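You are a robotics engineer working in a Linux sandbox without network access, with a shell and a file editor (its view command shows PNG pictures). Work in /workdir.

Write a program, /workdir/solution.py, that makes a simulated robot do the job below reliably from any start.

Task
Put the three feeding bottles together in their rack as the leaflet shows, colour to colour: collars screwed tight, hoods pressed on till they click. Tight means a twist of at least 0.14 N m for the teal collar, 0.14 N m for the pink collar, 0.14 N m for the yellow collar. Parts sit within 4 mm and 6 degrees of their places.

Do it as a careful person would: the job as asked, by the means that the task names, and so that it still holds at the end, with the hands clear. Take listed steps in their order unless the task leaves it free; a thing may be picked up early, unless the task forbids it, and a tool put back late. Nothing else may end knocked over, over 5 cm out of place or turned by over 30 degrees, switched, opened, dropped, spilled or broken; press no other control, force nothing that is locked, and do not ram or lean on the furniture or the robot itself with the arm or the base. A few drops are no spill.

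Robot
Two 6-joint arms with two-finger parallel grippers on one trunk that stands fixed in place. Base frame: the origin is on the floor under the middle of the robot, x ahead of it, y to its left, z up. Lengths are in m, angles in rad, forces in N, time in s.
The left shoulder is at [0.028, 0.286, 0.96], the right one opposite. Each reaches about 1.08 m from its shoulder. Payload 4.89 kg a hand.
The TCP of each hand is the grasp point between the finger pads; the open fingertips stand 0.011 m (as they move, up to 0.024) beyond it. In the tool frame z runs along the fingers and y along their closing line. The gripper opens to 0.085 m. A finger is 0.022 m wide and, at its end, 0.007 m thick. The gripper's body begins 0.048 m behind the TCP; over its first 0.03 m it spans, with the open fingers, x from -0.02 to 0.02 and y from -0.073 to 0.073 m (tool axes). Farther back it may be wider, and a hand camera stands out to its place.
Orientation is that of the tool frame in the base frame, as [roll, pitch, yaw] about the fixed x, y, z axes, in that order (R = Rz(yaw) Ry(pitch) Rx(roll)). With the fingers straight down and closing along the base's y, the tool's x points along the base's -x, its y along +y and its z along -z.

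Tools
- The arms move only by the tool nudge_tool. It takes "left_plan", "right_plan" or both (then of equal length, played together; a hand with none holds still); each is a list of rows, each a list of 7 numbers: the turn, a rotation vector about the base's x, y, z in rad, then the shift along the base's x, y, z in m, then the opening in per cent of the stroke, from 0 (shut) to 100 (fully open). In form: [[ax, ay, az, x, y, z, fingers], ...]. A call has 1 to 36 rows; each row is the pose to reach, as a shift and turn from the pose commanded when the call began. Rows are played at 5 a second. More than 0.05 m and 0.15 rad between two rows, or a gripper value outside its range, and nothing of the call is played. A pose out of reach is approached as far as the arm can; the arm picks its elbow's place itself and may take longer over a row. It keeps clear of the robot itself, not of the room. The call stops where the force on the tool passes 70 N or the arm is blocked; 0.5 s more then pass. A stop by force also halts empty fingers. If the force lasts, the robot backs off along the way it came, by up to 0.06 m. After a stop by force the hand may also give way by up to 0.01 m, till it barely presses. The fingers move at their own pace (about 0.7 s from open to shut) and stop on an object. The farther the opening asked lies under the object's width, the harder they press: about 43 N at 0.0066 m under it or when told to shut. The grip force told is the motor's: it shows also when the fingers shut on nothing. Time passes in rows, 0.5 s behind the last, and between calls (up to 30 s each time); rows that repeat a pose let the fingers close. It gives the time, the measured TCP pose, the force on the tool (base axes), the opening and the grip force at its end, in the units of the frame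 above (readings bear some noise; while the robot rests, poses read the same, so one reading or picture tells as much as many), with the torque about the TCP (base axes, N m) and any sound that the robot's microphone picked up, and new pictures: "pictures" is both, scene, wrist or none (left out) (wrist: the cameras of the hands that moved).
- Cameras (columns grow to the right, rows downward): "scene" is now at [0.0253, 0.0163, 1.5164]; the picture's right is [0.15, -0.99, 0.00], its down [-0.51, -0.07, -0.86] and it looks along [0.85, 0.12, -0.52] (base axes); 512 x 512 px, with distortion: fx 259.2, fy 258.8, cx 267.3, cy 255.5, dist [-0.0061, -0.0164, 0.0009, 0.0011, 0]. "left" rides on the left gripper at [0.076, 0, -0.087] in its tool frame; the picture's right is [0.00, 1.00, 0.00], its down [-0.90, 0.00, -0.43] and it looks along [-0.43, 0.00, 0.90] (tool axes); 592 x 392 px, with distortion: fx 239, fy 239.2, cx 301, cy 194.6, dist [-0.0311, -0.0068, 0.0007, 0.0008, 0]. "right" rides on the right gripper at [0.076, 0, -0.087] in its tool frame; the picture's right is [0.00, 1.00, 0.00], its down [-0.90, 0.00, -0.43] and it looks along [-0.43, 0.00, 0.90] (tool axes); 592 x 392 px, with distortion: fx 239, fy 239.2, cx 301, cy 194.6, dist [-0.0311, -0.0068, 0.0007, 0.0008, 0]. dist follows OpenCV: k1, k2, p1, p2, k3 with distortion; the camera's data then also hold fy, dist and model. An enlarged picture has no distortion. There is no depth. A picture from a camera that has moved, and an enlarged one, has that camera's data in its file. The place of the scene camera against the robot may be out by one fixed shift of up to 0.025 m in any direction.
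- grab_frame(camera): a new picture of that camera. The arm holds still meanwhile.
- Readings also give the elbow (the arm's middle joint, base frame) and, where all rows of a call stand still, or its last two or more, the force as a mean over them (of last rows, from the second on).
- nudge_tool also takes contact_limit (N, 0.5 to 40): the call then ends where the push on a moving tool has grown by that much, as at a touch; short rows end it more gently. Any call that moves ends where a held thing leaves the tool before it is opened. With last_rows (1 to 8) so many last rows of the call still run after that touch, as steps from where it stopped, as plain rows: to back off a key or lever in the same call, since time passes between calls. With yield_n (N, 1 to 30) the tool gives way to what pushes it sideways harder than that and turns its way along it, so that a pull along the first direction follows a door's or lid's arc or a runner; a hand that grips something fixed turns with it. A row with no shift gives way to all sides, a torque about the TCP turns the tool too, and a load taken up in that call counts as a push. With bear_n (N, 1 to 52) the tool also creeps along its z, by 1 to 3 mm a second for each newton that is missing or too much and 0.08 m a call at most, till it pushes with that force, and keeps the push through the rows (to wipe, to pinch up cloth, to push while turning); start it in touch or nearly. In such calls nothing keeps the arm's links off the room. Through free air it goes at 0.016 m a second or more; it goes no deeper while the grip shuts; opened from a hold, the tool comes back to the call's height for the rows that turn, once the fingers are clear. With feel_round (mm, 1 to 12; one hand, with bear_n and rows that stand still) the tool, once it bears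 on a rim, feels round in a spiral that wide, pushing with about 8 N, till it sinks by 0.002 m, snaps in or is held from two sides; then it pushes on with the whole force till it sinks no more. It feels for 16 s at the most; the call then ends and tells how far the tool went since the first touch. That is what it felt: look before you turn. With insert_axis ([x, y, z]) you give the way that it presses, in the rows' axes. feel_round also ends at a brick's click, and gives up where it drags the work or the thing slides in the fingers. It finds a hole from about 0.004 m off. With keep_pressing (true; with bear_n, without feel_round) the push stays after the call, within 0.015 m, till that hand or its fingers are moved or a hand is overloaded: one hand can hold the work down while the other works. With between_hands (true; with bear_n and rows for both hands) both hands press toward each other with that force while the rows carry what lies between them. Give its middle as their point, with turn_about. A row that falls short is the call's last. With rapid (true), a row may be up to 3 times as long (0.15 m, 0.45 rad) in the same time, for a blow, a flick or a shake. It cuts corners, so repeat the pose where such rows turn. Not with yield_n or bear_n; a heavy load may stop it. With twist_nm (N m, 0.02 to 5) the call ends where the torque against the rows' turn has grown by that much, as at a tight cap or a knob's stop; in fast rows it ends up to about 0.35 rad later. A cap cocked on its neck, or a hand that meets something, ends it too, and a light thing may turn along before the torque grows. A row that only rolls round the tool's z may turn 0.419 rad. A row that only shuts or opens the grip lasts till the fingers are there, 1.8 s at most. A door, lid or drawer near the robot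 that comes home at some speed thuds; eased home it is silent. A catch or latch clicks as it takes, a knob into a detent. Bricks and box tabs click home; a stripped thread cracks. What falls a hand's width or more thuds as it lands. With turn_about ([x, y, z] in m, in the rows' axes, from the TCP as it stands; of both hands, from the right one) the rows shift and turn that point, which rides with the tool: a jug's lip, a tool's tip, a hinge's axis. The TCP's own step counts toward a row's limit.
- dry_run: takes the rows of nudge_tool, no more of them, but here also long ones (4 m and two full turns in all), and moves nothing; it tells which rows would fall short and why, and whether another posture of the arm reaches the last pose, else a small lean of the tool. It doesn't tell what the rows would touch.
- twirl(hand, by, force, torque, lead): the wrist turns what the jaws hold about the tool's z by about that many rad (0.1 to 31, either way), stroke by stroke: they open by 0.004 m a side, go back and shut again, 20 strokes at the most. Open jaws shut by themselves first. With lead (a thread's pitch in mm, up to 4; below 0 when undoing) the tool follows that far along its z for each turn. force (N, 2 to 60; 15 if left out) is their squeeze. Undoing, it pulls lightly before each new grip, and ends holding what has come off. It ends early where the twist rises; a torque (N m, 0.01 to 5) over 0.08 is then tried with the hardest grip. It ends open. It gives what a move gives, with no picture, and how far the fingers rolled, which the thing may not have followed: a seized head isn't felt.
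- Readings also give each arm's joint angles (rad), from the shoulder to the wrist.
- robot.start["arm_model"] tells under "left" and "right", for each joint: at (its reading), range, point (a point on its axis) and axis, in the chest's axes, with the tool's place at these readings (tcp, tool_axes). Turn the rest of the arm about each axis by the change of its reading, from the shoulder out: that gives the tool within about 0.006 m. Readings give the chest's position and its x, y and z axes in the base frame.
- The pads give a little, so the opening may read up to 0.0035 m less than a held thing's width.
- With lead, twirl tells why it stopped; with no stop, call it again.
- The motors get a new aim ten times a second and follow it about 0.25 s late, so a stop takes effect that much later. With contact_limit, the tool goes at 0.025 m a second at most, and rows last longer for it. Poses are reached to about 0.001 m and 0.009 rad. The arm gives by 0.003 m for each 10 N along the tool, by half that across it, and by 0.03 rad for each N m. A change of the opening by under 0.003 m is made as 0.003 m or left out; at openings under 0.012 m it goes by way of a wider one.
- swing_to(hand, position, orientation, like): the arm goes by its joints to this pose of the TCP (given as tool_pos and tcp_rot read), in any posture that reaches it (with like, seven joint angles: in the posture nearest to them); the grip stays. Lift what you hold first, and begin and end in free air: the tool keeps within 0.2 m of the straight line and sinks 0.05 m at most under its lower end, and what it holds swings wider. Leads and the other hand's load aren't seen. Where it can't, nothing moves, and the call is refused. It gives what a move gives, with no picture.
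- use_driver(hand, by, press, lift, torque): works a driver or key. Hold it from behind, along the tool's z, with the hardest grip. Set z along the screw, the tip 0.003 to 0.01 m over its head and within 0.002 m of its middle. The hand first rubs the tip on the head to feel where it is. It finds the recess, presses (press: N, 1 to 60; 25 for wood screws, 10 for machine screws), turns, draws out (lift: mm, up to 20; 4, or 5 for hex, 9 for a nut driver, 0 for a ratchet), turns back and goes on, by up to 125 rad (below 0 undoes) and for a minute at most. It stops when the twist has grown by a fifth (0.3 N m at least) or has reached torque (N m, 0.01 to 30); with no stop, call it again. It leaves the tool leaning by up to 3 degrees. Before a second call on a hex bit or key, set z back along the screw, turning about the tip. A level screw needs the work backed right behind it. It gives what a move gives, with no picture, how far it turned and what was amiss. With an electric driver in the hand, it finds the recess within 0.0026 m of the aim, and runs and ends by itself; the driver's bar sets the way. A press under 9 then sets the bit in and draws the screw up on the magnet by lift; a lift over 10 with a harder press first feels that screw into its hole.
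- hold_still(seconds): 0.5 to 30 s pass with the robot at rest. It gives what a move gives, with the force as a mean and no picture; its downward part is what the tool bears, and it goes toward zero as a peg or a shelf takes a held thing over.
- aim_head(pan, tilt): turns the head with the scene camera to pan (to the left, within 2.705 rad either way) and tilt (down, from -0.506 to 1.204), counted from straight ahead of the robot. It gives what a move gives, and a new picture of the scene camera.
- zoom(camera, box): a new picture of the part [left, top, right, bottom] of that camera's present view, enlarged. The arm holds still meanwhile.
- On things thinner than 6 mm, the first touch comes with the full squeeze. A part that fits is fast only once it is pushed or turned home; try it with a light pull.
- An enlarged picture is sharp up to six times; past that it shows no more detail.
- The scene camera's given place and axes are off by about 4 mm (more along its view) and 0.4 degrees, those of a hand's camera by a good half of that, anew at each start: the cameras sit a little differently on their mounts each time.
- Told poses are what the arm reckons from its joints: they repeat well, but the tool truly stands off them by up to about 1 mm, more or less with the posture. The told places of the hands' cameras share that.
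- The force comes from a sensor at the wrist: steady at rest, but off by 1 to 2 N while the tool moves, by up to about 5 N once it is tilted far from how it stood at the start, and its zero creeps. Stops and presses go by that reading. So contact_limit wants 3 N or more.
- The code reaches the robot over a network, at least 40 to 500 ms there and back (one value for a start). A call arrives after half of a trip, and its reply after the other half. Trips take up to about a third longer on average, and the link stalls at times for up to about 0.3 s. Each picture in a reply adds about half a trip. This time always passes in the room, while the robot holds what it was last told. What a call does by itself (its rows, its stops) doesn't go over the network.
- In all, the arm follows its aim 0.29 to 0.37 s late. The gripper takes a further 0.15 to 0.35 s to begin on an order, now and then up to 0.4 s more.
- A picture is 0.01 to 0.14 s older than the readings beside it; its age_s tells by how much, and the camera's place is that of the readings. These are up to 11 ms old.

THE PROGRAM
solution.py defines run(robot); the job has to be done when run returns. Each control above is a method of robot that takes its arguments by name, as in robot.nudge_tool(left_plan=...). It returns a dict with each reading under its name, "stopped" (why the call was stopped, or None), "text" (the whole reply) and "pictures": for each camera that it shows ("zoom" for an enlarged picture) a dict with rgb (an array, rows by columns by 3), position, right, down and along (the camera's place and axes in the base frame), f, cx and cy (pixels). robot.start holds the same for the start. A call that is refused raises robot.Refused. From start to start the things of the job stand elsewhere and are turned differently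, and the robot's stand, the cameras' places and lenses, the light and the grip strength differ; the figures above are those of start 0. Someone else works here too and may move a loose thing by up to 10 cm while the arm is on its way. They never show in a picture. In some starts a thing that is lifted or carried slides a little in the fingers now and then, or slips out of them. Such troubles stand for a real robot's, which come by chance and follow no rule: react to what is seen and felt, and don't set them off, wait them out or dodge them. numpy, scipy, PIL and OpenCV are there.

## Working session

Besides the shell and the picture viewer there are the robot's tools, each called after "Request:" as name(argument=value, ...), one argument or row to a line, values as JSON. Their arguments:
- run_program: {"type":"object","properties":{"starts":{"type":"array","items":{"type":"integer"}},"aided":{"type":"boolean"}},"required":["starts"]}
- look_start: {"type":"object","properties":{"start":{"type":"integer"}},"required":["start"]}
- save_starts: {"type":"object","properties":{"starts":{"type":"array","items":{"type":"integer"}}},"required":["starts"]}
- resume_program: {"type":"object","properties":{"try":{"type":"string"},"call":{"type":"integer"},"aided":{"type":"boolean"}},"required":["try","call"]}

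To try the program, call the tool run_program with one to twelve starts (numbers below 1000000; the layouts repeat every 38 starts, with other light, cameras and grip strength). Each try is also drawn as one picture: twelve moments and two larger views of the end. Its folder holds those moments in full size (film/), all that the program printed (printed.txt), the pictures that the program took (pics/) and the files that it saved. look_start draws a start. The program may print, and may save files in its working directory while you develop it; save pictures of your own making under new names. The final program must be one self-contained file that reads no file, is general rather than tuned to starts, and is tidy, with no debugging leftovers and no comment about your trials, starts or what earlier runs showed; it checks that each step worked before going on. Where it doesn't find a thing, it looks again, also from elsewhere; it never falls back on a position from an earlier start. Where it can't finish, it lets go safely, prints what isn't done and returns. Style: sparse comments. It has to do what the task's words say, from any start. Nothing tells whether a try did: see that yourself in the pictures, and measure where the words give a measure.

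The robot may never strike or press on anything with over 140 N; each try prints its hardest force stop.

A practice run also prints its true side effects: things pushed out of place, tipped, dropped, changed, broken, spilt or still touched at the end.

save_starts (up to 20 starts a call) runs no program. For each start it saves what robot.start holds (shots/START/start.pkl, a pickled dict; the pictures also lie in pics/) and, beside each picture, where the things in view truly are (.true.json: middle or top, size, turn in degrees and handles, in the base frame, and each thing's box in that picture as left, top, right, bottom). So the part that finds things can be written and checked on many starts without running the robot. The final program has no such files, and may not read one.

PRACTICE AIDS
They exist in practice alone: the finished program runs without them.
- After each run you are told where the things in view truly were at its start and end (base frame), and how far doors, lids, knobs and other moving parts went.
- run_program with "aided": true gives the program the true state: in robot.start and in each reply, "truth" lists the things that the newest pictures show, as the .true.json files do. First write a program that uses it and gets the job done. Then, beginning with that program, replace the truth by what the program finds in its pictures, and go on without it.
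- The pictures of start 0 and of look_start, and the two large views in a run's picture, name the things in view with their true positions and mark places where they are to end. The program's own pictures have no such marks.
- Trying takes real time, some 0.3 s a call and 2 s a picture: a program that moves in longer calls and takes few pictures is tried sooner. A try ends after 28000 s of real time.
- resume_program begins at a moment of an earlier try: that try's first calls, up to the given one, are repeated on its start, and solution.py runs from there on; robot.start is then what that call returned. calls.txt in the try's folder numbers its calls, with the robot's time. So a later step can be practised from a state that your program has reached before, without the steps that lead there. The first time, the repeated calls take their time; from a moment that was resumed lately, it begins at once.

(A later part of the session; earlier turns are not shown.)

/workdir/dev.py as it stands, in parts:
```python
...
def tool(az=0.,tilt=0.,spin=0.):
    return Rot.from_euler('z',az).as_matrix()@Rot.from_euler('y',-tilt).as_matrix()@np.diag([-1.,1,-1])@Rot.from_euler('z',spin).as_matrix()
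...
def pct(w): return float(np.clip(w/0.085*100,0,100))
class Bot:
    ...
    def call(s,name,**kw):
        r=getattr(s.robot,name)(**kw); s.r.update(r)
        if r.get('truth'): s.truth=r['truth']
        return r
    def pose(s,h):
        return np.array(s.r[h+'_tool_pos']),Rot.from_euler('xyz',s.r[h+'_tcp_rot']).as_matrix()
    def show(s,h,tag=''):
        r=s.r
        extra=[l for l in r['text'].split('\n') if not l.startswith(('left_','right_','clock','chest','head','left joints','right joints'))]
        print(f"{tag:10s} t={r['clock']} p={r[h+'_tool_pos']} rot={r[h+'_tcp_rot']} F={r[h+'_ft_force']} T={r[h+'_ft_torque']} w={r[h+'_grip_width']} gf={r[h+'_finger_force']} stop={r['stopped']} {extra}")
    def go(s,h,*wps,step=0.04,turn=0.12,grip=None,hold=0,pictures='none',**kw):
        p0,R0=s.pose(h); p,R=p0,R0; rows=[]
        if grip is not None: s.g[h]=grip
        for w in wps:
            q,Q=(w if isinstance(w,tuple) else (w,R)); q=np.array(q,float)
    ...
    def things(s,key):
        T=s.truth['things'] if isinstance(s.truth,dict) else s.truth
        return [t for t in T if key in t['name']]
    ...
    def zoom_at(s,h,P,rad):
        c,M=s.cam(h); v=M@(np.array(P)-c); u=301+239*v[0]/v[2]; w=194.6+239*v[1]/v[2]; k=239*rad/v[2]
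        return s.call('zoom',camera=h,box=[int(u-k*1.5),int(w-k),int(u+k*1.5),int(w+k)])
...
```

View /workdir/v/a.png

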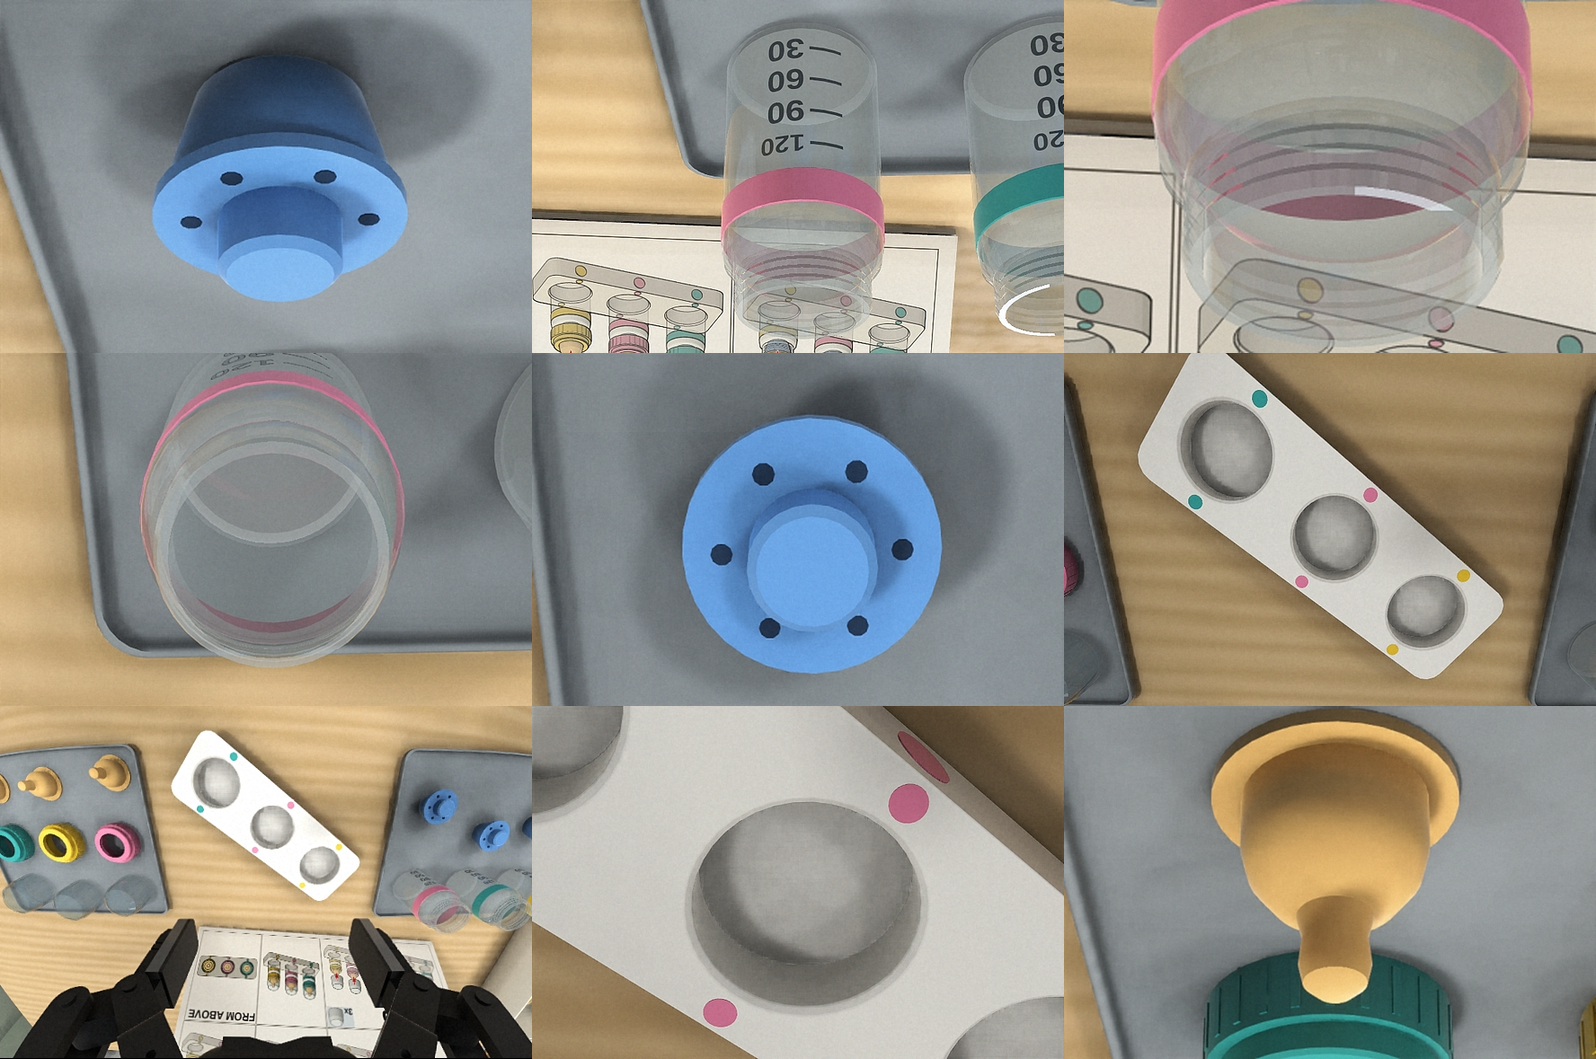

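View /workdir/v/b.png

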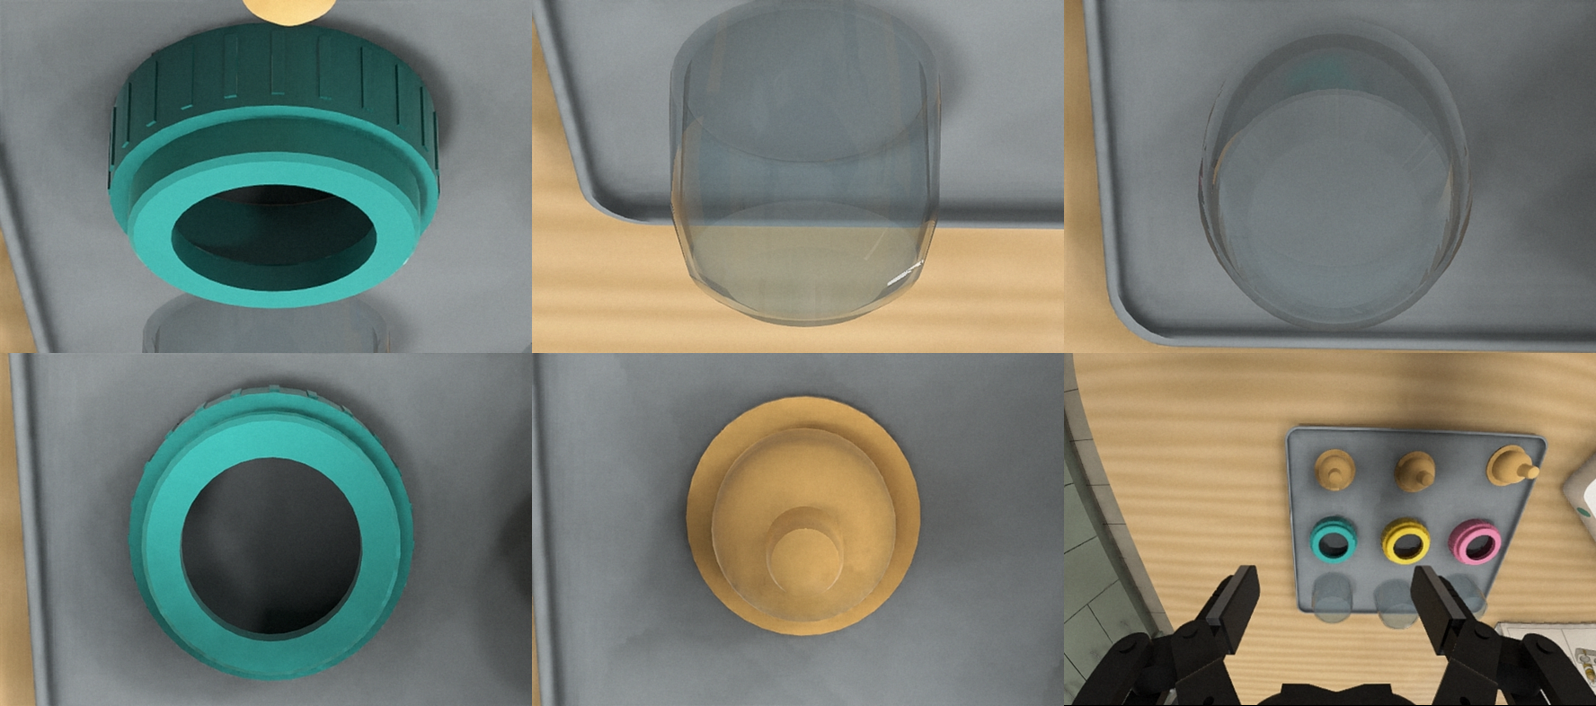

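```bash
cd /workdir; cat > vis.py <<'E'
import json,numpy as np,cv2
from PIL import Image
from scipy.ndimage import map_coordinates,gaussian_filter,maximum_filter
def load(f):
    c=json.load(open(f[:-4]+'.json')); c={k:(np.array(v) if isinstance(v,list) else v) for k,v in c.items()}
    c['rgb']=np.array(Image.open(f).convert('RGB')); return c
def proj(c,P):
    M=np.array([c['right'],c['down'],c['along']]); v=(np.asarray(P)-c['position'])@M.T
    x=v[...,0]/v[...,2];y=v[...,1]/v[...,2]
    if 'dist' in c and c['dist'] is not None:
        k1,k2,p1,p2,k3=c['dist'];r2=x*x+y*y;g=1+k1*r2+k2*r2*r2+k3*r2**3
        x,y=x*g+2*p1*x*y+p2*(r2+2*x*x),y*g+p1*(r2+2*y*y)+2*p2*x*y
    return np.stack([c['f']*x+c['cx'],c.get('fy',c['f'])*y+c['cy']],-1)
E
cat > /tmp/hough.py <<'E'
import sys; sys.path.insert(0,'/workdir')
from vis import *
D='runs/005_start1/pics/'
def grad(c):
    im=np.log(c['rgb'].astype(float)+15)
    return [gaussian_filter(im,(1,1,0),order=(0,1,0)),gaussian_filter(im,(1,1,0),order=(1,0,0))]
A=np.linspace(0,2*np.pi,90,endpoint=False)
def score(c,G,xy,R,Z):
    R,Z=np.meshgrid(R,Z,indexing='ij')
    P=np.stack([xy[0]+R[...,None]*np.cos(A),xy[1]+R[...,None]*np.sin(A),Z[...,None]+0*A],-1)
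    uv=proj(c,P);t=np.roll(uv,-1,2)-np.roll(uv,1,2);t/=np.linalg.norm(t,axis=-1,keepdims=True)
    u=uv[...,0].astype('f').reshape(-1,len(A));v=uv[...,1].astype('f').reshape(-1,len(A))
    gx=cv2.remap(G[0].astype('f'),u,v,cv2.INTER_LINEAR).reshape(*R.shape,len(A),3);gy=cv2.remap(G[1].astype('f'),u,v,cv2.INTER_LINEAR).reshape(*R.shape,len(A),3)
    g=np.linalg.norm(gx*t[...,1:2]-gy*t[...,0:1],axis=-1)
    return np.minimum(g,.03).mean(-1)
def run(name,files,xy,z0,h,rmax):
    cs=[load(D+f+'_zoom.png') for f in files];Gs=[grad(c) for c in cs]
    print(name)
    for c,G,f in zip(cs,Gs,files):
        R=np.arange(.004,rmax,.0002);Z=np.arange(z0-.003,z0+h+.003,.0004)
        best=None
        d=np.array(xy)-c['position'][:2];d/=np.linalg.norm(d);n=np.array([-d[1],d[0]])
        for o in np.arange(-.004,.0041,.0004):
            S=score(c,G,xy+o*n,R[::2],Z[::2]); s=np.sort(S.ravel())[-10:].sum()
            if best is None or s>best[0]: best=(s,o)
        S=score(c,G,xy+best[1]*n,R,Z)
        pk=np.argwhere((S==maximum_filter(S,5)))
        pk=sorted(pk,key=lambda p:-S[tuple(p)])[:9]
        print(' ',f,'off %.1f'%(best[1]*1e3),[(round(float(R[i])*1e3,1),round(float(Z[j]-z0)*1e3,1),int(S[i,j]*1e3)) for i,j in sorted(pk,key=lambda p:p[1])])
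run('vent',['002','011'],[.794,.362],.744,.033,.024)
run('bottle',['004','007','009'],[.914,.366],.744,.095,.029)
run('teat',['021','033'],[.763,-.238],.744,.04,.024)
run('collar',['023','030'],[.843,-.239],.744,.022,.03)
run('hood',['026','028'],[.923,-.24],.744,.046,.03)
run('hole',['017'],[.823,.149],.74,.028,.033)
E
python3 /tmp/hough.py
```

```text
vent
  002 off 3.2 [(12.4, -3.0, 23), (14.0, -1.0, 24), (15.2, 1.0, 22), (16.2, 4.6, 21), (16.4, 6.2, 22), (10.4, 22.6, 23), (21.6, 23.0, 26), (10.6, 32.6, 28), (9.0, 33.8, 29)]
  011 off 3.2 [(21.8, 22.6, 30), (21.8, 23.0, 30), (21.6, 23.4, 30), (21.8, 23.4, 30), (21.6, 23.8, 30), (21.8, 23.8, 30), (21.6, 24.2, 30), (21.8, 24.2, 30), (9.0, 34.6, 29)]
bottle
  004 off 2.4 [(27.4, 57.8, 29), (27.6, 69.8, 29), (26.8, 70.6, 29), (4.4, 73.8, 27), (23.2, 91.4, 26), (15.4, 92.2, 26), (23.2, 94.2, 27), (19.8, 95.8, 29), (21.8, 95.8, 28)]
  007 off 2.4 [(27.2, 70.6, 27), (4.2, 73.8, 25), (19.6, 82.6, 24), (23.2, 87.4, 25), (22.6, 87.8, 24), (21.6, 89.4, 23), (19.6, 90.6, 23), (21.8, 92.2, 23), (23.2, 93.4, 23)]
  009 off 2.8 [(27.4, 57.8, 26), (27.4, 72.6, 28), (27.2, 74.6, 28), (19.6, 83.8, 27), (22.6, 83.8, 25), (22.8, 89.8, 25), (23.4, 92.6, 26), (19.6, 97.0, 29), (21.8, 97.4, 28)]
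teat
  021 off 1.2 [(22.6, 1.8, 23), (22.2, 3.4, 23), (6.6, 26.2, 23), (7.2, 26.6, 22), (5.8, 39.4, 29), (9.4, 41.4, 22), (19.6, 42.6, 24), (4.4, 43.0, 23), (6.0, 43.0, 22)]
  033 off 1.2 [(21.8, 1.8, 30), (21.8, 2.2, 30), (21.6, 2.6, 30), (21.8, 2.6, 30), (21.6, 3.0, 30), (21.8, 3.0, 30), (21.6, 3.4, 30), (21.8, 3.4, 30), (21.6, 3.8, 30)]
collar
  023 off 1.2 [(4.4, 15.0, 28), (24.8, 22.6, 29), (17.0, 23.4, 30), (17.2, 23.4, 30), (17.4, 23.4, 30), (17.2, 23.8, 30), (17.4, 23.8, 30), (23.8, 23.8, 29), (15.4, 25.0, 25)]
  030 off 1.2 [(17.2, 17.0, 30), (17.2, 17.4, 30), (17.2, 17.8, 30), (17.0, 19.0, 30), (17.0, 19.4, 30), (17.0, 19.8, 30), (17.0, 20.2, 30), (17.0, 22.6, 30), (17.0, 23.0, 30)]
hood
  026 off 0.8 [(27.6, 0.6, 19), (25.2, 2.2, 22), (6.2, 30.2, 20), (24.2, 40.6, 21), (22.2, 41.8, 25), (23.4, 42.6, 28), (21.8, 43.8, 22), (20.2, 44.6, 22), (20.8, 45.0, 22)]
  028 off 1.2 [(27.2, 27.4, 21), (27.2, 29.0, 22), (27.0, 31.0, 22), (25.0, 37.8, 21), (22.8, 39.4, 25), (22.0, 41.4, 28), (23.4, 42.6, 28), (22.6, 44.2, 24), (23.8, 45.4, 23)]
hole
  017 off 2.8 [(26.0, 17.8, 20), (28.6, 25.4, 30), (28.4, 25.8, 30), (28.6, 25.8, 30), (28.6, 26.2, 30), (28.8, 26.2, 30), (30.2, 27.8, 29), (26.4, 29.8, 21), (28.4, 31.0, 20)]
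```

```bash
cd /workdir
cat >> dev.py <<'E'
def tipz(w):
    lat=0.037-(0.0853-w)/2
    return 0.011+math.sqrt(0.0575**2-lat**2)-0.044
def near(b,key,P): return min(b.things(key),key=lambda t:np.linalg.norm(np.array(t['centre'][:2])-np.array(P)[:2]))
def state(b,P,h='left',tag=''):
    b.call('grab_frame',camera=h)
    print('  TRUE',tag,[(t['name'],t['centre'],t['yaw'],t['tilt']) for t in b.things('') if np.linalg.norm(np.array(t['centre'][:2])-np.array(P)[:2])<.03 or 'rack' in t['name']])
E
cat > solution.py <<'E'
import sys; sys.path.insert(0,'/workdir')
from dev import *
def run(robot):
    b=Bot(robot); h='left'
    T={k:b.things(k) for k in('rack','pink feeding','vent','teat','pink collar','hood')}
    C=np.array(T['rack'][0]['centre']); yaw=np.radians(T['rack'][0]['yaw'])
    Rp=tool(yaw); print(C,yaw)
    def pick(P,ztip,w,R,sq=0.004):
        z=ztip+tipz(w)
        b.go(h,([P[0],P[1],.93],R),grip=pct(w+.016))
        b.go(h,[P[0],P[1],z+.01],[P[0],P[1],z],hold=1); b.show(h,'at')
        b.go(h,grip=pct(w-sq),hold=1); b.show(h,'grip')
        b.go(h,[P[0],P[1],.95],hold=2); b.show(h,'lift'); state(b,P)
        return z-.744
    def put(zfoot,off,lim=4):
        b.go(h,([C[0],C[1],.95],Rp),hold=1); b.show(h,'over')
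        b.go(h,[C[0],C[1],zfoot+off],hold=2); b.show(h,'near')
        b.go(h,[C[0],C[1],zfoot+off-.04],contact_limit=lim,step=.003); b.show(h,'touch'); print('   foot z',b.pose(h)[0][2]-off)
        b.call('hold_still',seconds=.5); b.show(h,'still'); state(b,C)
    def release(w):
        b.go(h,grip=pct(w+.012),hold=1); b.show(h,'open')
        b.go(h,[C[0],C[1],.96]); state(b,C); b.zoom_at(h,[C[0],C[1],.84],.05)
    off=pick(T['pink feeding'][0]['centre'],.744+.055,.054,tool(-1.2))
    put(.775,off)
    p,R=b.pose(h)
    for a in(.2,.2,-.4):
        p,R=b.pose(h); b.go(h,(p,Rot.from_euler('z',a).as_matrix()@R),turn=.04,twist_nm=.25,hold=2); b.show(h,'twist'); state(b,C)
    b.go(h,b.pose(h)[0]-[0,0,.02],contact_limit=25,step=.002); b.show(h,'press'); state(b,C)
    for a in(.2,-.2):
        p,R=b.pose(h); b.go(h,(p,Rot.from_euler('z',a).as_matrix()@R),turn=.04,twist_nm=.25,hold=2); b.show(h,'twist'); state(b,C)
    release(.054)
    off=pick(T['vent'][0]['centre'],.744+.0245,.021,tool(0))
    put(.85,off); release(.021)
    off=pick(max(T['teat'],key=lambda t:t['centre'][1])['centre'],.744+.005,.0326,tool(0))
    put(.865,off); release(.0326)
    off=pick(T['pink collar'][0]['centre'],.744+.003,.055,tool(-.7))
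    put(.86,off)
E

```

```text
(no output)
```

Request:
run_program(
  starts=[22],
  aided=true,
)

```text
start 22: the program ran to its end; ended at 92 s after 64 calls; force stops 0; side effects: fb collar1 is still touched; picture: runs/006_start22/film.png
truly, at the start (base frame, m): bottle rack middle [0.739, 0.304, 0.754], turned 11.0 degrees; teal feeding bottle middle [0.888, 0.586, 0.791], turned -70.0 degrees; air vent middle [0.699, 0.607, 0.76], turned 151.0 degrees; bottle teat middle [0.708, 0.102, 0.764], turned 95.0 degrees; pink feeding bottle middle [0.892, 0.505, 0.791], turned 10.0 degrees; air vent middle [0.778, 0.572, 0.76], turned 38.0 degrees; bottle teat middle [0.731, 0.184, 0.76], turned -156.0 degrees; yellow feeding bottle middle [0.83, 0.693, 0.791], turned 113.0 degrees; air vent middle [0.748, 0.502, 0.76], turned -87.0 degrees; bottle teat middle [0.71, -0.09, 0.764], turned -90.0 degrees; teal collar middle [0.79, -0.09, 0.755], turned -90.0 degrees; bottle hood middle [0.87, 0.08, 0.767], turned -90.0 degrees; pink collar middle [0.796, 0.092, 0.755], turned 76.0 degrees; bottle hood middle [0.87, -0.005, 0.767], turned -90.0 degrees; yellow collar middle [0.79, -0.005, 0.755], turned -90.0 degrees; bottle hood middle [0.87, -0.09, 0.767], turned -90.0 degrees
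truly, at the end (base frame, m): bottle rack middle [0.739, 0.304, 0.754], turned 11.0 degrees; teal feeding bottle middle [0.888, 0.586, 0.791], turned -70.0 degrees; air vent middle [0.739, 0.303, 0.838], turned 162.0 degrees; bottle teat middle [0.704, 0.096, 0.764], turned 95.0 degrees; pink feeding bottle middle [0.739, 0.303, 0.794], turned 86.0 degrees; air vent middle [0.778, 0.572, 0.76], turned 38.0 degrees; bottle teat middle [0.681, 0.197, 0.76], turned -155.0 degrees; yellow feeding bottle middle [0.83, 0.693, 0.791], turned 113.0 degrees; air vent middle [0.748, 0.502, 0.76], turned -87.0 degrees; bottle teat middle [0.708, -0.096, 0.764], turned -90.0 degrees; teal collar middle [0.788, -0.095, 0.755], turned -90.0 degrees; bottle hood middle [0.867, 0.075, 0.767], turned -90.0 degrees; pink collar middle [0.739, 0.304, 0.846], turned 126.0 degrees; bottle hood middle [0.867, -0.009, 0.767], turned -90.0 degrees; yellow collar middle [0.787, -0.01, 0.755], turned -90.0 degrees; bottle hood middle [0.868, -0.094, 0.767], turned -90.0 degrees
the row's line, as far along as the tool got ["stopped in row 11 (left hand): the force on the tool changed by as much as was asked; the commanded pose now lies on the row's line, as far along as the tool got"]
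   foot z 0.8381948896116467
still      t=72.2 p=[0.7388, 0.3038, 0.8668] rot=[-3.138, 0.0, -2.95] F=[-0.4, 0.3, 0.8] T=[-0.03, -0.02, 0.01] w=0.0288 gf=0.0 stop=None []
  TRUE  [('bottle rack', [0.739, 0.304, 0.754], 11.0, 0), ('air vent', [0.739, 0.304, 0.837], 161.0, 0), ('pink feeding bottle', [0.738, 0.303, 0.793], 86.0, 0)]
open       t=74.0 p=[0.7388, 0.3037, 0.8668] rot=[-3.138, 0.0, -2.95] F=[-0.1, 0.5, 0.3] T=[-0.06, -0.01, 0.0] w=0.0447 gf=0.1 stop=None []
  TRUE  [('bottle rack', [0.739, 0.304, 0.754], 11.0, 0), ('air vent', [0.739, 0.304, 0.837], 161.0, 0), ('pink feeding bottle', [0.738, 0.303, 0.793], 86.0, 0)]
at         t=79.6 p=[0.7965, 0.0923, 0.7668] rot=[3.142, -0.002, 2.449] F=[0.0, 0.0, 0.8] T=[0.01, -0.01, 0.0] w=0.0708 gf=0.1 stop=None []
grip       t=81.7 p=[0.7966, 0.0928, 0.7703] rot=[3.131, 0.0, 2.438] F=[0.1, 1.0, 4.7] T=[0.01, -0.03, -0.03] w=0.0548 gf=19.3 stop=None []
lift       t=83.8 p=[0.7953, 0.0912, 0.9476] rot=[3.14, 0.0, 2.44] F=[-0.4, 0.1, -0.8] T=[0.01, -0.06, -0.03] w=0.0548 gf=19.9 stop=None []
  TRUE  [('bottle rack', [0.739, 0.304, 0.754], 11.0, 0), ('pink collar', [0.795, 0.091, 0.932], 75.0, 0)]
over       t=86.4 p=[0.7388, 0.3044, 0.9497] rot=[3.142, 0.0, -2.944] F=[-0.1, -0.4, -0.3] T=[0.07, -0.02, -0.03] w=0.0548 gf=20.1 stop=None []
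near       t=87.9 p=[0.7394, 0.3041, 0.8834] rot=[-3.141, 0.0, -2.946] F=[0.2, 0.5, 0.4] T=[-0.06, 0.04, -0.01] w=0.0548 gf=20.1 stop=None []
touch      t=90.4 p=[0.7394, 0.304, 0.8614] rot=[-3.141, 0.002, -2.946] F=[-0.2, 0.6, 1.4] T=[0.02, -0.08, 0.0] w=0.0548 gf=20.1 stop=stopped in row 10 (left hand): the force on the tool changed by as much as was asked; the commanded pose now lies on the row's line, as far along as the tool got ["stopped in row 10 (left hand): the force on the tool changed by as much as was asked; the commanded pose now lies on the row's line, as far along as the tool got"]
   foot z 0.838213277032703
still      t=91.4 p=[0.7393, 0.3039, 0.8614] rot=[3.14, 0.002, -2.946] F=[0.1, 0.6, 0.7] T=[0.06, -0.05, 0.0] w=0.0548 gf=19.9 stop=None []
  TRUE  [('bottle rack', [0.739, 0.304, 0.754], 11.0, 0), ('air vent', [0.739, 0.303, 0.838], 162.0, 1), ('pink feeding bottle', [0.739, 0.303, 0.794], 86.0, 1), ('pink collar', [0.739, 0.304, 0.846], 126.0, 1)]
```

```bash
cd /workdir; R=$(ls -d runs/*_start* | tail -1); cut -c1-330 $R/printed.txt; tail -2 $R/calls.txt
```

```text
[0.739 0.304 0.754] 0.19198621771937624
at         t=4.6 p=[0.8924, 0.5053, 0.8197] rot=[3.138, 0.0, 1.94] F=[-0.1, 0.0, 0.0] T=[0.02, -0.02, 0.01] w=0.0703 gf=0.0 stop=None []
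grip       t=6.1 p=[0.8924, 0.5054, 0.8199] rot=[3.14, 0.0, 1.94] F=[-0.1, -0.5, 0.4] T=[0.08, -0.03, 0.01] w=0.0527 gf=20.5 stop=None []
lift       t=8.0 p=[0.8917, 0.5053, 0.9499] rot=[3.14, 0.0, 1.94] F=[0.0, -0.1, -0.1] T=[0.03, 0.0, -0.01] w=0.0527 gf=19.7 stop=None []
  TRUE  [('bottle rack', [0.739, 0.304, 0.754], 11.0, 0), ('pink feeding bottle', [0.892, 0.505, 0.921], 10.0, 0)]
over       t=11.3 p=[0.7392, 0.3045, 0.9495] rot=[-3.138, 0.0, -2.953] F=[0.0, 0.5, -0.7] T=[-0.05, 0.01, -0.02] w=0.0527 gf=20.0 stop=None []
near       t=13.0 p=[0.7391, 0.3034, 0.8507] rot=[-3.14, 0.0, -2.953] F=[-0.1, -0.1, -0.2] T=[0.02, -0.02, -0.01] w=0.0527 gf=20.5 stop=None []
touch      t=16.1 p=[0.7391, 0.3039, 0.8219] rot=[-3.14, 0.0, -2.944] F=[-0.2, -0.1, 1.0] T=[0.01, -0.07, -0.01] w=0.0527 gf=19.9 stop=stopped in row 13 (left hand): the force on the tool changed by as much as was asked; the commanded pose now lies on the row's line, as far along as the tool got ["stopped in row 13 (left hand): 
   foot z 0.746510604985634
still      t=17.1 p=[0.7391, 0.3038, 0.8219] rot=[-3.14, 0.0, -2.944] F=[-0.2, 0.2, 0.3] T=[0.0, -0.07, 0.0] w=0.0527 gf=20.4 stop=None []
  TRUE  [('bottle rack', [0.739, 0.304, 0.754], 11.0, 0), ('pink feeding bottle', [0.739, 0.303, 0.794], 90.0, 0)]
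twist      t=19.5 p=[0.7393, 0.3038, 0.8219] rot=[-3.14, 0.002, -2.749] F=[-0.2, 0.4, 0.4] T=[0.0, -0.06, 0.0] w=0.0527 gf=20.2 stop=None []
  TRUE  [('bottle rack', [0.739, 0.304, 0.754], 11.0, 0), ('pink feeding bottle', [0.739, 0.303, 0.794], 101.0, 0)]
twist      t=21.8 p=[0.7384, 0.3039, 0.8219] rot=[-3.141, 0.004, -2.552] F=[0.1, 0.5, 0.0] T=[-0.02, 0.01, -0.01] w=0.0527 gf=19.4 stop=None []
  TRUE  [('bottle rack', [0.739, 0.304, 0.754], 11.0, 0), ('pink feeding bottle', [0.739, 0.303, 0.794], 113.0, 0)]
twist      t=25.0 p=[0.7386, 0.3038, 0.8219] rot=[3.14, 0.002, -2.943] F=[-0.5, 0.2, -0.5] T=[0.01, -0.06, -0.02] w=0.0527 gf=20.4 stop=None []
  TRUE  [('bottle rack', [0.739, 0.304, 0.754], 11.0, 0), ('pink feeding bottle', [0.739, 0.303, 0.794], 90.0, 0)]
press      t=28.0 p=[0.7407, 0.3039, 0.8101] rot=[3.14, 0.003, -2.943] F=[-1.0, 0.5, 15.6] T=[0.09, 0.02, 0.19] w=0.0527 gf=20.3 stop=None []
  TRUE  [('bottle rack', [0.739, 0.304, 0.754], 11.0, 0), ('pink feeding bottle', [0.739, 0.303, 0.793], 89.0, 0)]
twist      t=31.1 p=[0.7403, 0.3045, 0.8085] rot=[3.142, 0.005, -2.747] F=[1.8, 2.5, 11.9] T=[-0.06, -0.05, 0.02] w=0.0521 gf=17.6 stop=None []
  TRUE  [('bottle rack', [0.739, 0.304, 0.754], 11.0, 0), ('pink feeding bottle', [0.739, 0.304, 0.794], 98.0, 0)]
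twist      t=34.7 p=[0.7397, 0.3041, 0.8082] rot=[-3.138, 0.002, -2.948] F=[0.0, -0.5, 12.0] T=[0.13, -0.01, -0.04] w=0.0521 gf=17.8 stop=None []
  TRUE  [('bottle rack', [0.739, 0.304, 0.754], 11.0, 0), ('pink feeding bottle', [0.738, 0.303, 0.793], 86.0, 0)]
open       t=36.7 p=[0.7396, 0.3041, 0.8082] rot=[-3.138, 0.002, -2.948] F=[0.3, -0.2, 0.5] T=[0.03, 0.03, -0.01] w=0.0664 gf=0.0 stop=None []
  TRUE  [('bottle rack', [0.739, 0.304, 0.754], 11.0, 0), ('pink feeding bottle', [0.738, 0.303, 0.793], 86.0, 0)]
at         t=42.5 p=[0.6989, 0.6064, 0.7918] rot=[3.142, -0.002, 3.141] F=[0.4, 0.5, 0.2] T=[-0.08, 0.04, 0.0] w=0.0363 gf=0.0 stop=None []
grip       t=44.8 p=[0.6989, 0.6064, 0.792] rot=[3.142, -0.002, 3.141] F=[0.3, 0.0, 0.2] T=[-0.01, 0.02, 0.0] w=0.0208 gf=19.8 stop=None []
lift       t=46.9 p=[0.699, 0.6069, 0.9503] rot=[3.142, -0.002, 3.141] F=[-0.2, -0.1, -0.6] T=[0.04, -0.02, -0.01] w=0.0208 gf=20.0 stop=None []
  TRUE  [('bottle rack', [0.739, 0.304, 0.754], 11.0, 0), ('air vent', [0.699, 0.607, 0.919], 150.0, 0)]
over       t=49.4 p=[0.7392, 0.3037, 0.9496] rot=[-3.142, 0.0, -2.95] F=[-0.2, 0.8, 0.2] T=[-0.09, -0.02, 0.01] w=0.0208 gf=20.8 stop=None []
near       t=50.9 p=[0.7386, 0.3043, 0.8992] rot=[-3.142, 0.0, -2.95] F=[0.2, 0.4, 0.3] T=[-0.06, 0.03, 0.01] w=0.0208 gf=20.2 stop=None []
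touch      t=54.1 p=[0.7388, 0.3043, 0.8691] rot=[-3.142, 0.0, -2.95] F=[-0.1, -0.1, 1.1] T=[-0.02, -0.05, -0.01] w=0.0208 gf=20.0 stop=stopped in row 13 (left hand): the force on the tool changed by as much as was asked; the commanded pose now lies on the row's line, as far along as the tool got ["stopped in row 13 (left hand):
   foot z 0.8203049085872097
still      t=55.1 p=[0.7388, 0.3043, 0.8691] rot=[-3.142, 0.0, -2.95] F=[0.0, 0.2, 0.9] T=[-0.04, -0.01, 0.0] w=0.0208 gf=20.1 stop=None []
  TRUE  [('bottle rack', [0.739, 0.304, 0.754], 11.0, 0), ('air vent', [0.739, 0.304, 0.838], 161.0, 0), ('pink feeding bottle', [0.738, 0.303, 0.793], 86.0, 0)]
open       t=56.7 p=[0.7388, 0.3043, 0.8691] rot=[-3.142, 0.0, -2.95] F=[0.0, 0.2, 0.4] T=[-0.04, -0.01, -0.01] w=0.0328 gf=0.0 stop=None []
  TRUE  [('bottle rack', [0.739, 0.304, 0.754], 11.0, 0), ('air vent', [0.739, 0.304, 0.837], 161.0, 0), ('pink feeding bottle', [0.738, 0.303, 0.793], 86.0, 0)]
at         t=61.5 p=[0.7309, 0.184, 0.7717] rot=[3.138, -0.002, 3.142] F=[-0.3, 0.4, 0.1] T=[-0.06, -0.06, -0.01] w=0.0487 gf=0.1 stop=None []
grip       t=63.0 p=[0.7308, 0.184, 0.7718] rot=[3.138, -0.002, 3.142] F=[-0.2, 0.1, 0.0] T=[0.0, -0.05, -0.01] w=0.0288 gf=0.1 stop=None []
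lift       t=65.1 p=[0.7305, 0.1843, 0.9507] rot=[3.138, -0.002, 3.142] F=[-0.3, 0.2, -0.4] T=[0.0, -0.07, 0.0] w=0.0288 gf=0.0 stop=None []
  TRUE  [('bottle rack', [0.739, 0.304, 0.754], 11.0, 0)]
over       t=66.8 p=[0.7396, 0.3041, 0.9501] rot=[-3.138, 0.0, -2.948] F=[0.0, -0.5, 0.1] T=[0.08, 0.01, 0.0] w=0.0288 gf=0.0 stop=None []
near       t=68.3 p=[0.7388, 0.3036, 0.8932] rot=[-3.138, 0.0, -2.95] F=[-0.1, 0.1, 0.4] T=[0.0, -0.01, 0.01] w=0.0288 gf=0.1 stop=None []
touch      t=71.2 p=[0.7388, 0.3038, 0.8667] rot=[-3.138, 0.0, -2.95] F=[-0.3, 0.4, 1.5] T=[-0.02, 0.01, 0.0] w=0.0288 gf=0.1 stop=stopped in row 11 (left hand): the force on the tool changed by as much as was asked; the commanded pose now lies on the row's line, as far along as the tool got ["stopped in row 11 (left hand): the 
   foot z 0.8381948896116467
still      t=72.2 p=[0.7388, 0.3038, 0.8668] rot=[-3.138, 0.0, -2.95] F=[-0.4, 0.3, 0.8] T=[-0.03, -0.02, 0.01] w=0.0288 gf=0.0 stop=None []
  TRUE  [('bottle rack', [0.739, 0.304, 0.754], 11.0, 0), ('air vent', [0.739, 0.304, 0.837], 161.0, 0), ('pink feeding bottle', [0.738, 0.303, 0.793], 86.0, 0)]
open       t=74.0 p=[0.7388, 0.3037, 0.8668] rot=[-3.138, 0.0, -2.95] F=[-0.1, 0.5, 0.3] T=[-0.06, -0.01, 0.0] w=0.0447 gf=0.1 stop=None []
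  TRUE  [('bottle rack', [0.739, 0.304, 0.754], 11.0, 0), ('air vent', [0.739, 0.304, 0.837], 161.0, 0), ('pink feeding bottle', [0.738, 0.303, 0.793], 86.0, 0)]
at         t=79.6 p=[0.7965, 0.0923, 0.7668] rot=[3.142, -0.002, 2.449] F=[0.0, 0.0, 0.8] T=[0.01, -0.01, 0.0] w=0.0708 gf=0.1 stop=None []
grip       t=81.7 p=[0.7966, 0.0928, 0.7703] rot=[3.131, 0.0, 2.438] F=[0.1, 1.0, 4.7] T=[0.01, -0.03, -0.03] w=0.0548 gf=19.3 stop=None []
lift       t=83.8 p=[0.7953, 0.0912, 0.9476] rot=[3.14, 0.0, 2.44] F=[-0.4, 0.1, -0.8] T=[0.01, -0.06, -0.03] w=0.0548 gf=19.9 stop=None []
  TRUE  [('bottle rack', [0.739, 0.304, 0.754], 11.0, 0), ('pink collar', [0.795, 0.091, 0.932], 75.0, 0)]
over       t=86.4 p=[0.7388, 0.3044, 0.9497] rot=[3.142, 0.0, -2.944] F=[-0.1, -0.4, -0.3] T=[0.07, -0.02, -0.03] w=0.0548 gf=20.1 stop=None []
near       t=87.9 p=[0.7394, 0.3041, 0.8834] rot=[-3.141, 0.0, -2.946] F=[0.2, 0.5, 0.4] T=[-0.06, 0.04, -0.01] w=0.0548 gf=20.1 stop=None []
touch      t=90.4 p=[0.7394, 0.304, 0.8614] rot=[-3.141, 0.002, -2.946] F=[-0.2, 0.6, 1.4] T=[0.02, -0.08, 0.0] w=0.0548 gf=20.1 stop=stopped in row 10 (left hand): the force on the tool changed by as much as was asked; the commanded pose now lies on the row's line, as far along as the tool got ["stopped in row 10 (left hand): t
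   foot z 0.838213277032703
still      t=91.4 p=[0.7393, 0.3039, 0.8614] rot=[3.14, 0.002, -2.946] F=[0.1, 0.6, 0.7] T=[0.06, -0.05, 0.0] w=0.0548 gf=19.9 stop=None []
  TRUE  [('bottle rack', [0.739, 0.304, 0.754], 11.0, 0), ('air vent', [0.739, 0.303, 0.838], 162.0, 1), ('pink feeding bottle', [0.739, 0.303, 0.794], 86.0, 1), ('pink collar', [0.739, 0.304, 0.846], 126.0, 1)]
63 91.4 s hold_still
64 91.5 s grab_frame
```

```bash
cd /workdir; python3 - <<'E'
import re
s=open('dev.py').read()
a=s.index('    def show(');e=s.index('    def go(')
s=s[:a]+'''    def show(s,h,tag=''):
        r=s.r
        extra=[l[:230] for l in r['text'].split('\\n') if not l.startswith(('left_','right_','clock','chest','head','left joints','right joints','stopped in row'))]
        f=lambda v,k,n:' '.join(f'{x*k:.{n}f}' for x in v)
        e=Rot.from_matrix(s.pose(h)[1]@tool().T).as_euler('xyz')
        print(f"{tag:7s} p={f(r[h+'_tool_pos'],1e3,1)} r={f(e,1,3)} F={f(r[h+'_ft_force'],1,1)} T={f(r[h+'_ft_torque'],1,2)} w={r[h+'_grip_width']*1e3:.1f} g={r[h+'_finger_force']:.0f} {(r['stopped'] or '')[:90].replace('(left hand): ','')} {extra or ''}")
'''+s[e:]
a=s.index('def state(')
s=s[:a]+'''def state(b,P,h='left',tag=''):
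    b.call('grab_frame',camera=h)
    print('    TRUE',tag,'; '.join(f"{t['name'].split()[-1]} {' '.join(str(round(c*1e3)) for c in t['centre'])} y{t['yaw']:.0f} t{t['tilt']}" for t in b.things('') if np.linalg.norm(np.array(t['centre'][:2])-np.array(P)[:2])<.03 or 'rack' in t['name']))
'''
open('dev.py','w').write(s)
E
cat > solution.py <<'E'
import sys; sys.path.insert(0,'/workdir')
from dev import *
def run(robot):
    b=Bot(robot); h='left'
    T={k:b.things(k) for k in('rack','pink feeding','vent','teat','pink collar','hood')}
    C=np.array(T['rack'][0]['centre']); yaw=np.radians(T['rack'][0]['yaw'])
    Rp=tool(yaw)
    def pick(t,ztip,w,R,sq=0.004):
        P=t['centre']
        b.go(h,([P[0],P[1],.93],R),grip=pct(w+.016),pictures='wrist')
        t=near(b,t['name'],P);P=t['centre'];foot=t['foot_top_z'][0]
        z=foot+ztip+tipz(w)
        b.go(h,[P[0],P[1],.93],[P[0],P[1],z+.01],[P[0],P[1],z],hold=1)
        b.go(h,grip=pct(w-sq),hold=1); b.show(h,'grip')
        b.go(h,[P[0],P[1],.95],hold=2); state(b,P)
        return z-foot
    def put(zfoot,off,lim=4):
        b.go(h,([C[0],C[1],.95],Rp),hold=1)
        b.go(h,[C[0],C[1],zfoot+off],hold=2)
        b.go(h,[C[0],C[1],zfoot+off-.04],contact_limit=lim,step=.003); b.show(h,'touch'); print('   foot z %.4f'%(b.pose(h)[0][2]-off))
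    def release(w):
        b.go(h,grip=pct(w+.012),hold=1)
        b.go(h,[C[0],C[1],.96]); state(b,C); b.zoom_at(h,[C[0],C[1],.84],.05)
    off=pick(T['pink feeding'][0],.055,.054,tool(-1.2))
    put(.775,off); release(.054)
    off=pick(T['vent'][0],.0245,.021,tool(0))
    put(.85,off); release(.021)
    off=pick(max(T['teat'],key=lambda t:t['centre'][1]),.005,.0326,tool(0))
    put(.865,off); release(.0326)
    off=pick(T['pink collar'][0],.003,.055,tool(0.3))
    put(.86,off); state(b,C)
E

```

```text
(no output)
```

Request:
run_program(
  starts=[22],
  aided=true,
)

```text
start 22: the program ran to its end; ended at 67 s after 45 calls; force stops 0; side effects: fb collar1 is still touched; picture: runs/007_start22/film.png
truly, at the start (base frame, m): bottle rack middle [0.739, 0.304, 0.754], turned 11.0 degrees; teal feeding bottle middle [0.888, 0.586, 0.791], turned -70.0 degrees; air vent middle [0.699, 0.607, 0.76], turned 151.0 degrees; bottle teat middle [0.708, 0.102, 0.764], turned 95.0 degrees; pink feeding bottle middle [0.892, 0.505, 0.791], turned 10.0 degrees; air vent middle [0.778, 0.572, 0.76], turned 38.0 degrees; bottle teat middle [0.731, 0.184, 0.76], turned -156.0 degrees; yellow feeding bottle middle [0.83, 0.693, 0.791], turned 113.0 degrees; air vent middle [0.748, 0.502, 0.76], turned -87.0 degrees; bottle teat middle [0.71, -0.09, 0.764], turned -90.0 degrees; teal collar middle [0.79, -0.09, 0.755], turned -90.0 degrees; bottle hood middle [0.87, 0.08, 0.767], turned -90.0 degrees; pink collar middle [0.796, 0.092, 0.755], turned 76.0 degrees; bottle hood middle [0.87, -0.005, 0.767], turned -90.0 degrees; yellow collar middle [0.79, -0.005, 0.755], turned -90.0 degrees; bottle hood middle [0.87, -0.09, 0.767], turned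 -90.0 degrees
truly, at the end (base frame, m): bottle rack middle [0.739, 0.304, 0.754], turned 11.0 degrees; teal feeding bottle middle [0.888, 0.586, 0.791], turned -70.0 degrees; air vent middle [0.74, 0.303, 0.838], turned 162.0 degrees; bottle teat middle [0.71, 0.097, 0.764], turned 94.0 degrees; pink feeding bottle middle [0.739, 0.303, 0.794], turned 90.0 degrees; air vent middle [0.778, 0.572, 0.76], turned 38.0 degrees; bottle teat middle [0.74, 0.304, 0.863], turned -146.0 degrees; yellow feeding bottle middle [0.83, 0.693, 0.791], turned 113.0 degrees; air vent middle [0.748, 0.502, 0.76], turned -87.0 degrees; bottle teat middle [0.712, -0.095, 0.764], turned -90.0 degrees; teal collar middle [0.792, -0.096, 0.755], turned -90.0 degrees; bottle hood middle [0.872, 0.074, 0.767], turned -90.0 degrees; pink collar middle [0.739, 0.303, 0.846], turned 69.0 degrees; bottle hood middle [0.872, -0.011, 0.767], turned -90.0 degrees; yellow collar middle [0.792, -0.011, 0.755], turned -90.0 degrees; bottle hood middle [0.872, -0.096, 0.767], turned -90.0 degrees
grip    p=892.5 505.8 819.3 r=0.002 0.000 -1.201 F=-0.5 0.0 0.5 T=-0.01 -0.07 0.02 w=52.7 g=20  
    TRUE  rack 739 304 754 y11 t0; bottle 891 505 922 y10 t0
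touch   p=739.1 304.3 821.5 r=-0.002 0.002 0.190 F=-0.4 0.0 1.4 T=0.03 -0.08 0.00 w=52.7 g=20 stopped in row 13 the force on the tool changed by as much as was asked; the  
   foot z 0.7461
    TRUE  rack 739 304 754 y11 t0; bottle 739 304 793 y90 t0
grip    p=699.0 606.5 792.2 r=0.002 0.000 0.002 F=0.0 0.3 0.8 T=-0.04 -0.01 0.00 w=20.8 g=19  
    TRUE  rack 739 304 754 y11 t0; vent 699 607 918 y150 t0
touch   p=738.8 303.6 869.4 r=-0.002 -0.003 0.196 F=0.4 0.1 1.6 T=-0.01 0.03 0.01 w=20.8 g=20 stopped in row 13 the force on the tool changed by as much as was asked; the  
   foot z 0.8206
    TRUE  rack 739 304 754 y11 t0; vent 739 303 837 y161 t0; bottle 739 304 793 y90 t0
grip    p=731.3 183.7 768.4 r=0.002 0.000 -0.004 F=-0.1 -0.4 0.9 T=0.04 -0.01 0.00 w=27.9 g=4  
    TRUE  rack 739 304 754 y11 t0; teat 731 184 941 y-156 t0
touch   p=739.0 304.2 879.7 r=-0.002 -0.002 0.191 F=0.0 0.1 -0.6 T=-0.02 0.00 -0.01 w=29.2 g=7 stopped in row 8 the force on the tool changed by as much as was asked; the c 
   foot z 0.8512
    TRUE  rack 739 304 754 y11 t0; vent 739 304 837 y162 t0; bottle 739 304 793 y90 t0; teat 739 304 863 y-146 t0
grip    p=796.4 93.0 770.4 r=0.006 -0.004 0.297 F=0.2 2.1 5.7 T=0.06 0.05 -0.01 w=54.8 g=20  
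    TRUE  rack 739 304 754 y11 t0; collar 795 92 931 y75 t0
touch   p=739.3 303.8 861.4 r=-0.001 0.002 0.201 F=-0.5 0.1 1.2 T=-0.01 -0.03 0.00 w=54.8 g=20 stopped in row 10 the force on the tool changed by as much as was asked; the  
   foot z 0.8382
    TRUE  rack 739 304 754 y11 t0; vent 740 303 838 y162 t0; bottle 739 303 794 y90 t0; teat 740 304 863 y-146 t0; collar 739 303 846 y69 t0
```

```bash
cd /workdir; tail -3 runs/007_start22/calls.txt; cat > solution.py <<'E'
import sys; sys.path.insert(0,'/workdir')
from dev import *
def run(robot):
    b=Bot(robot); h='left'
    C=np.array([.739,.304,.754])
    p,R=b.pose(h)
    b.go(h,grip=pct(.068),hold=1)
    b.zoom_at(h,[C[0],C[1],.84],.04)
    b.go(h,[C[0],C[1],.835+.001+tipz(.055)],hold=1)
    b.go(h,grip=pct(.045),hold=1); b.show(h,'grip'); state(b,C)
    for k in range(2):
        r=b.call('twirl',hand=h,by=3.0,force=20,torque=0.2,lead=3); b.show(h,'twirl'); state(b,C)
    b.go(h,grip=pct(.045),hold=1); b.show(h,'grip'); state(b,C)
    for F in(5,10,20,30):
      for a in (-1.2,-1.2):
        p,R=b.pose(h)
        b.go(h,(p,Rot.from_euler('z',a).as_matrix()@R),turn=.1,bear_n=F,twist_nm=.25); b.show(h,'F%d'%F); state(b,C)
        b.go(h,grip=pct(.064),hold=1)
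        b.go(h,([C[0],C[1],p[2]],R),hold=1)
        b.go(h,grip=pct(.045),hold=1)
E

```

```text
43 64.4 s nudge_tool
44 67.0 s nudge_tool
45 67.0 s grab_frame
```

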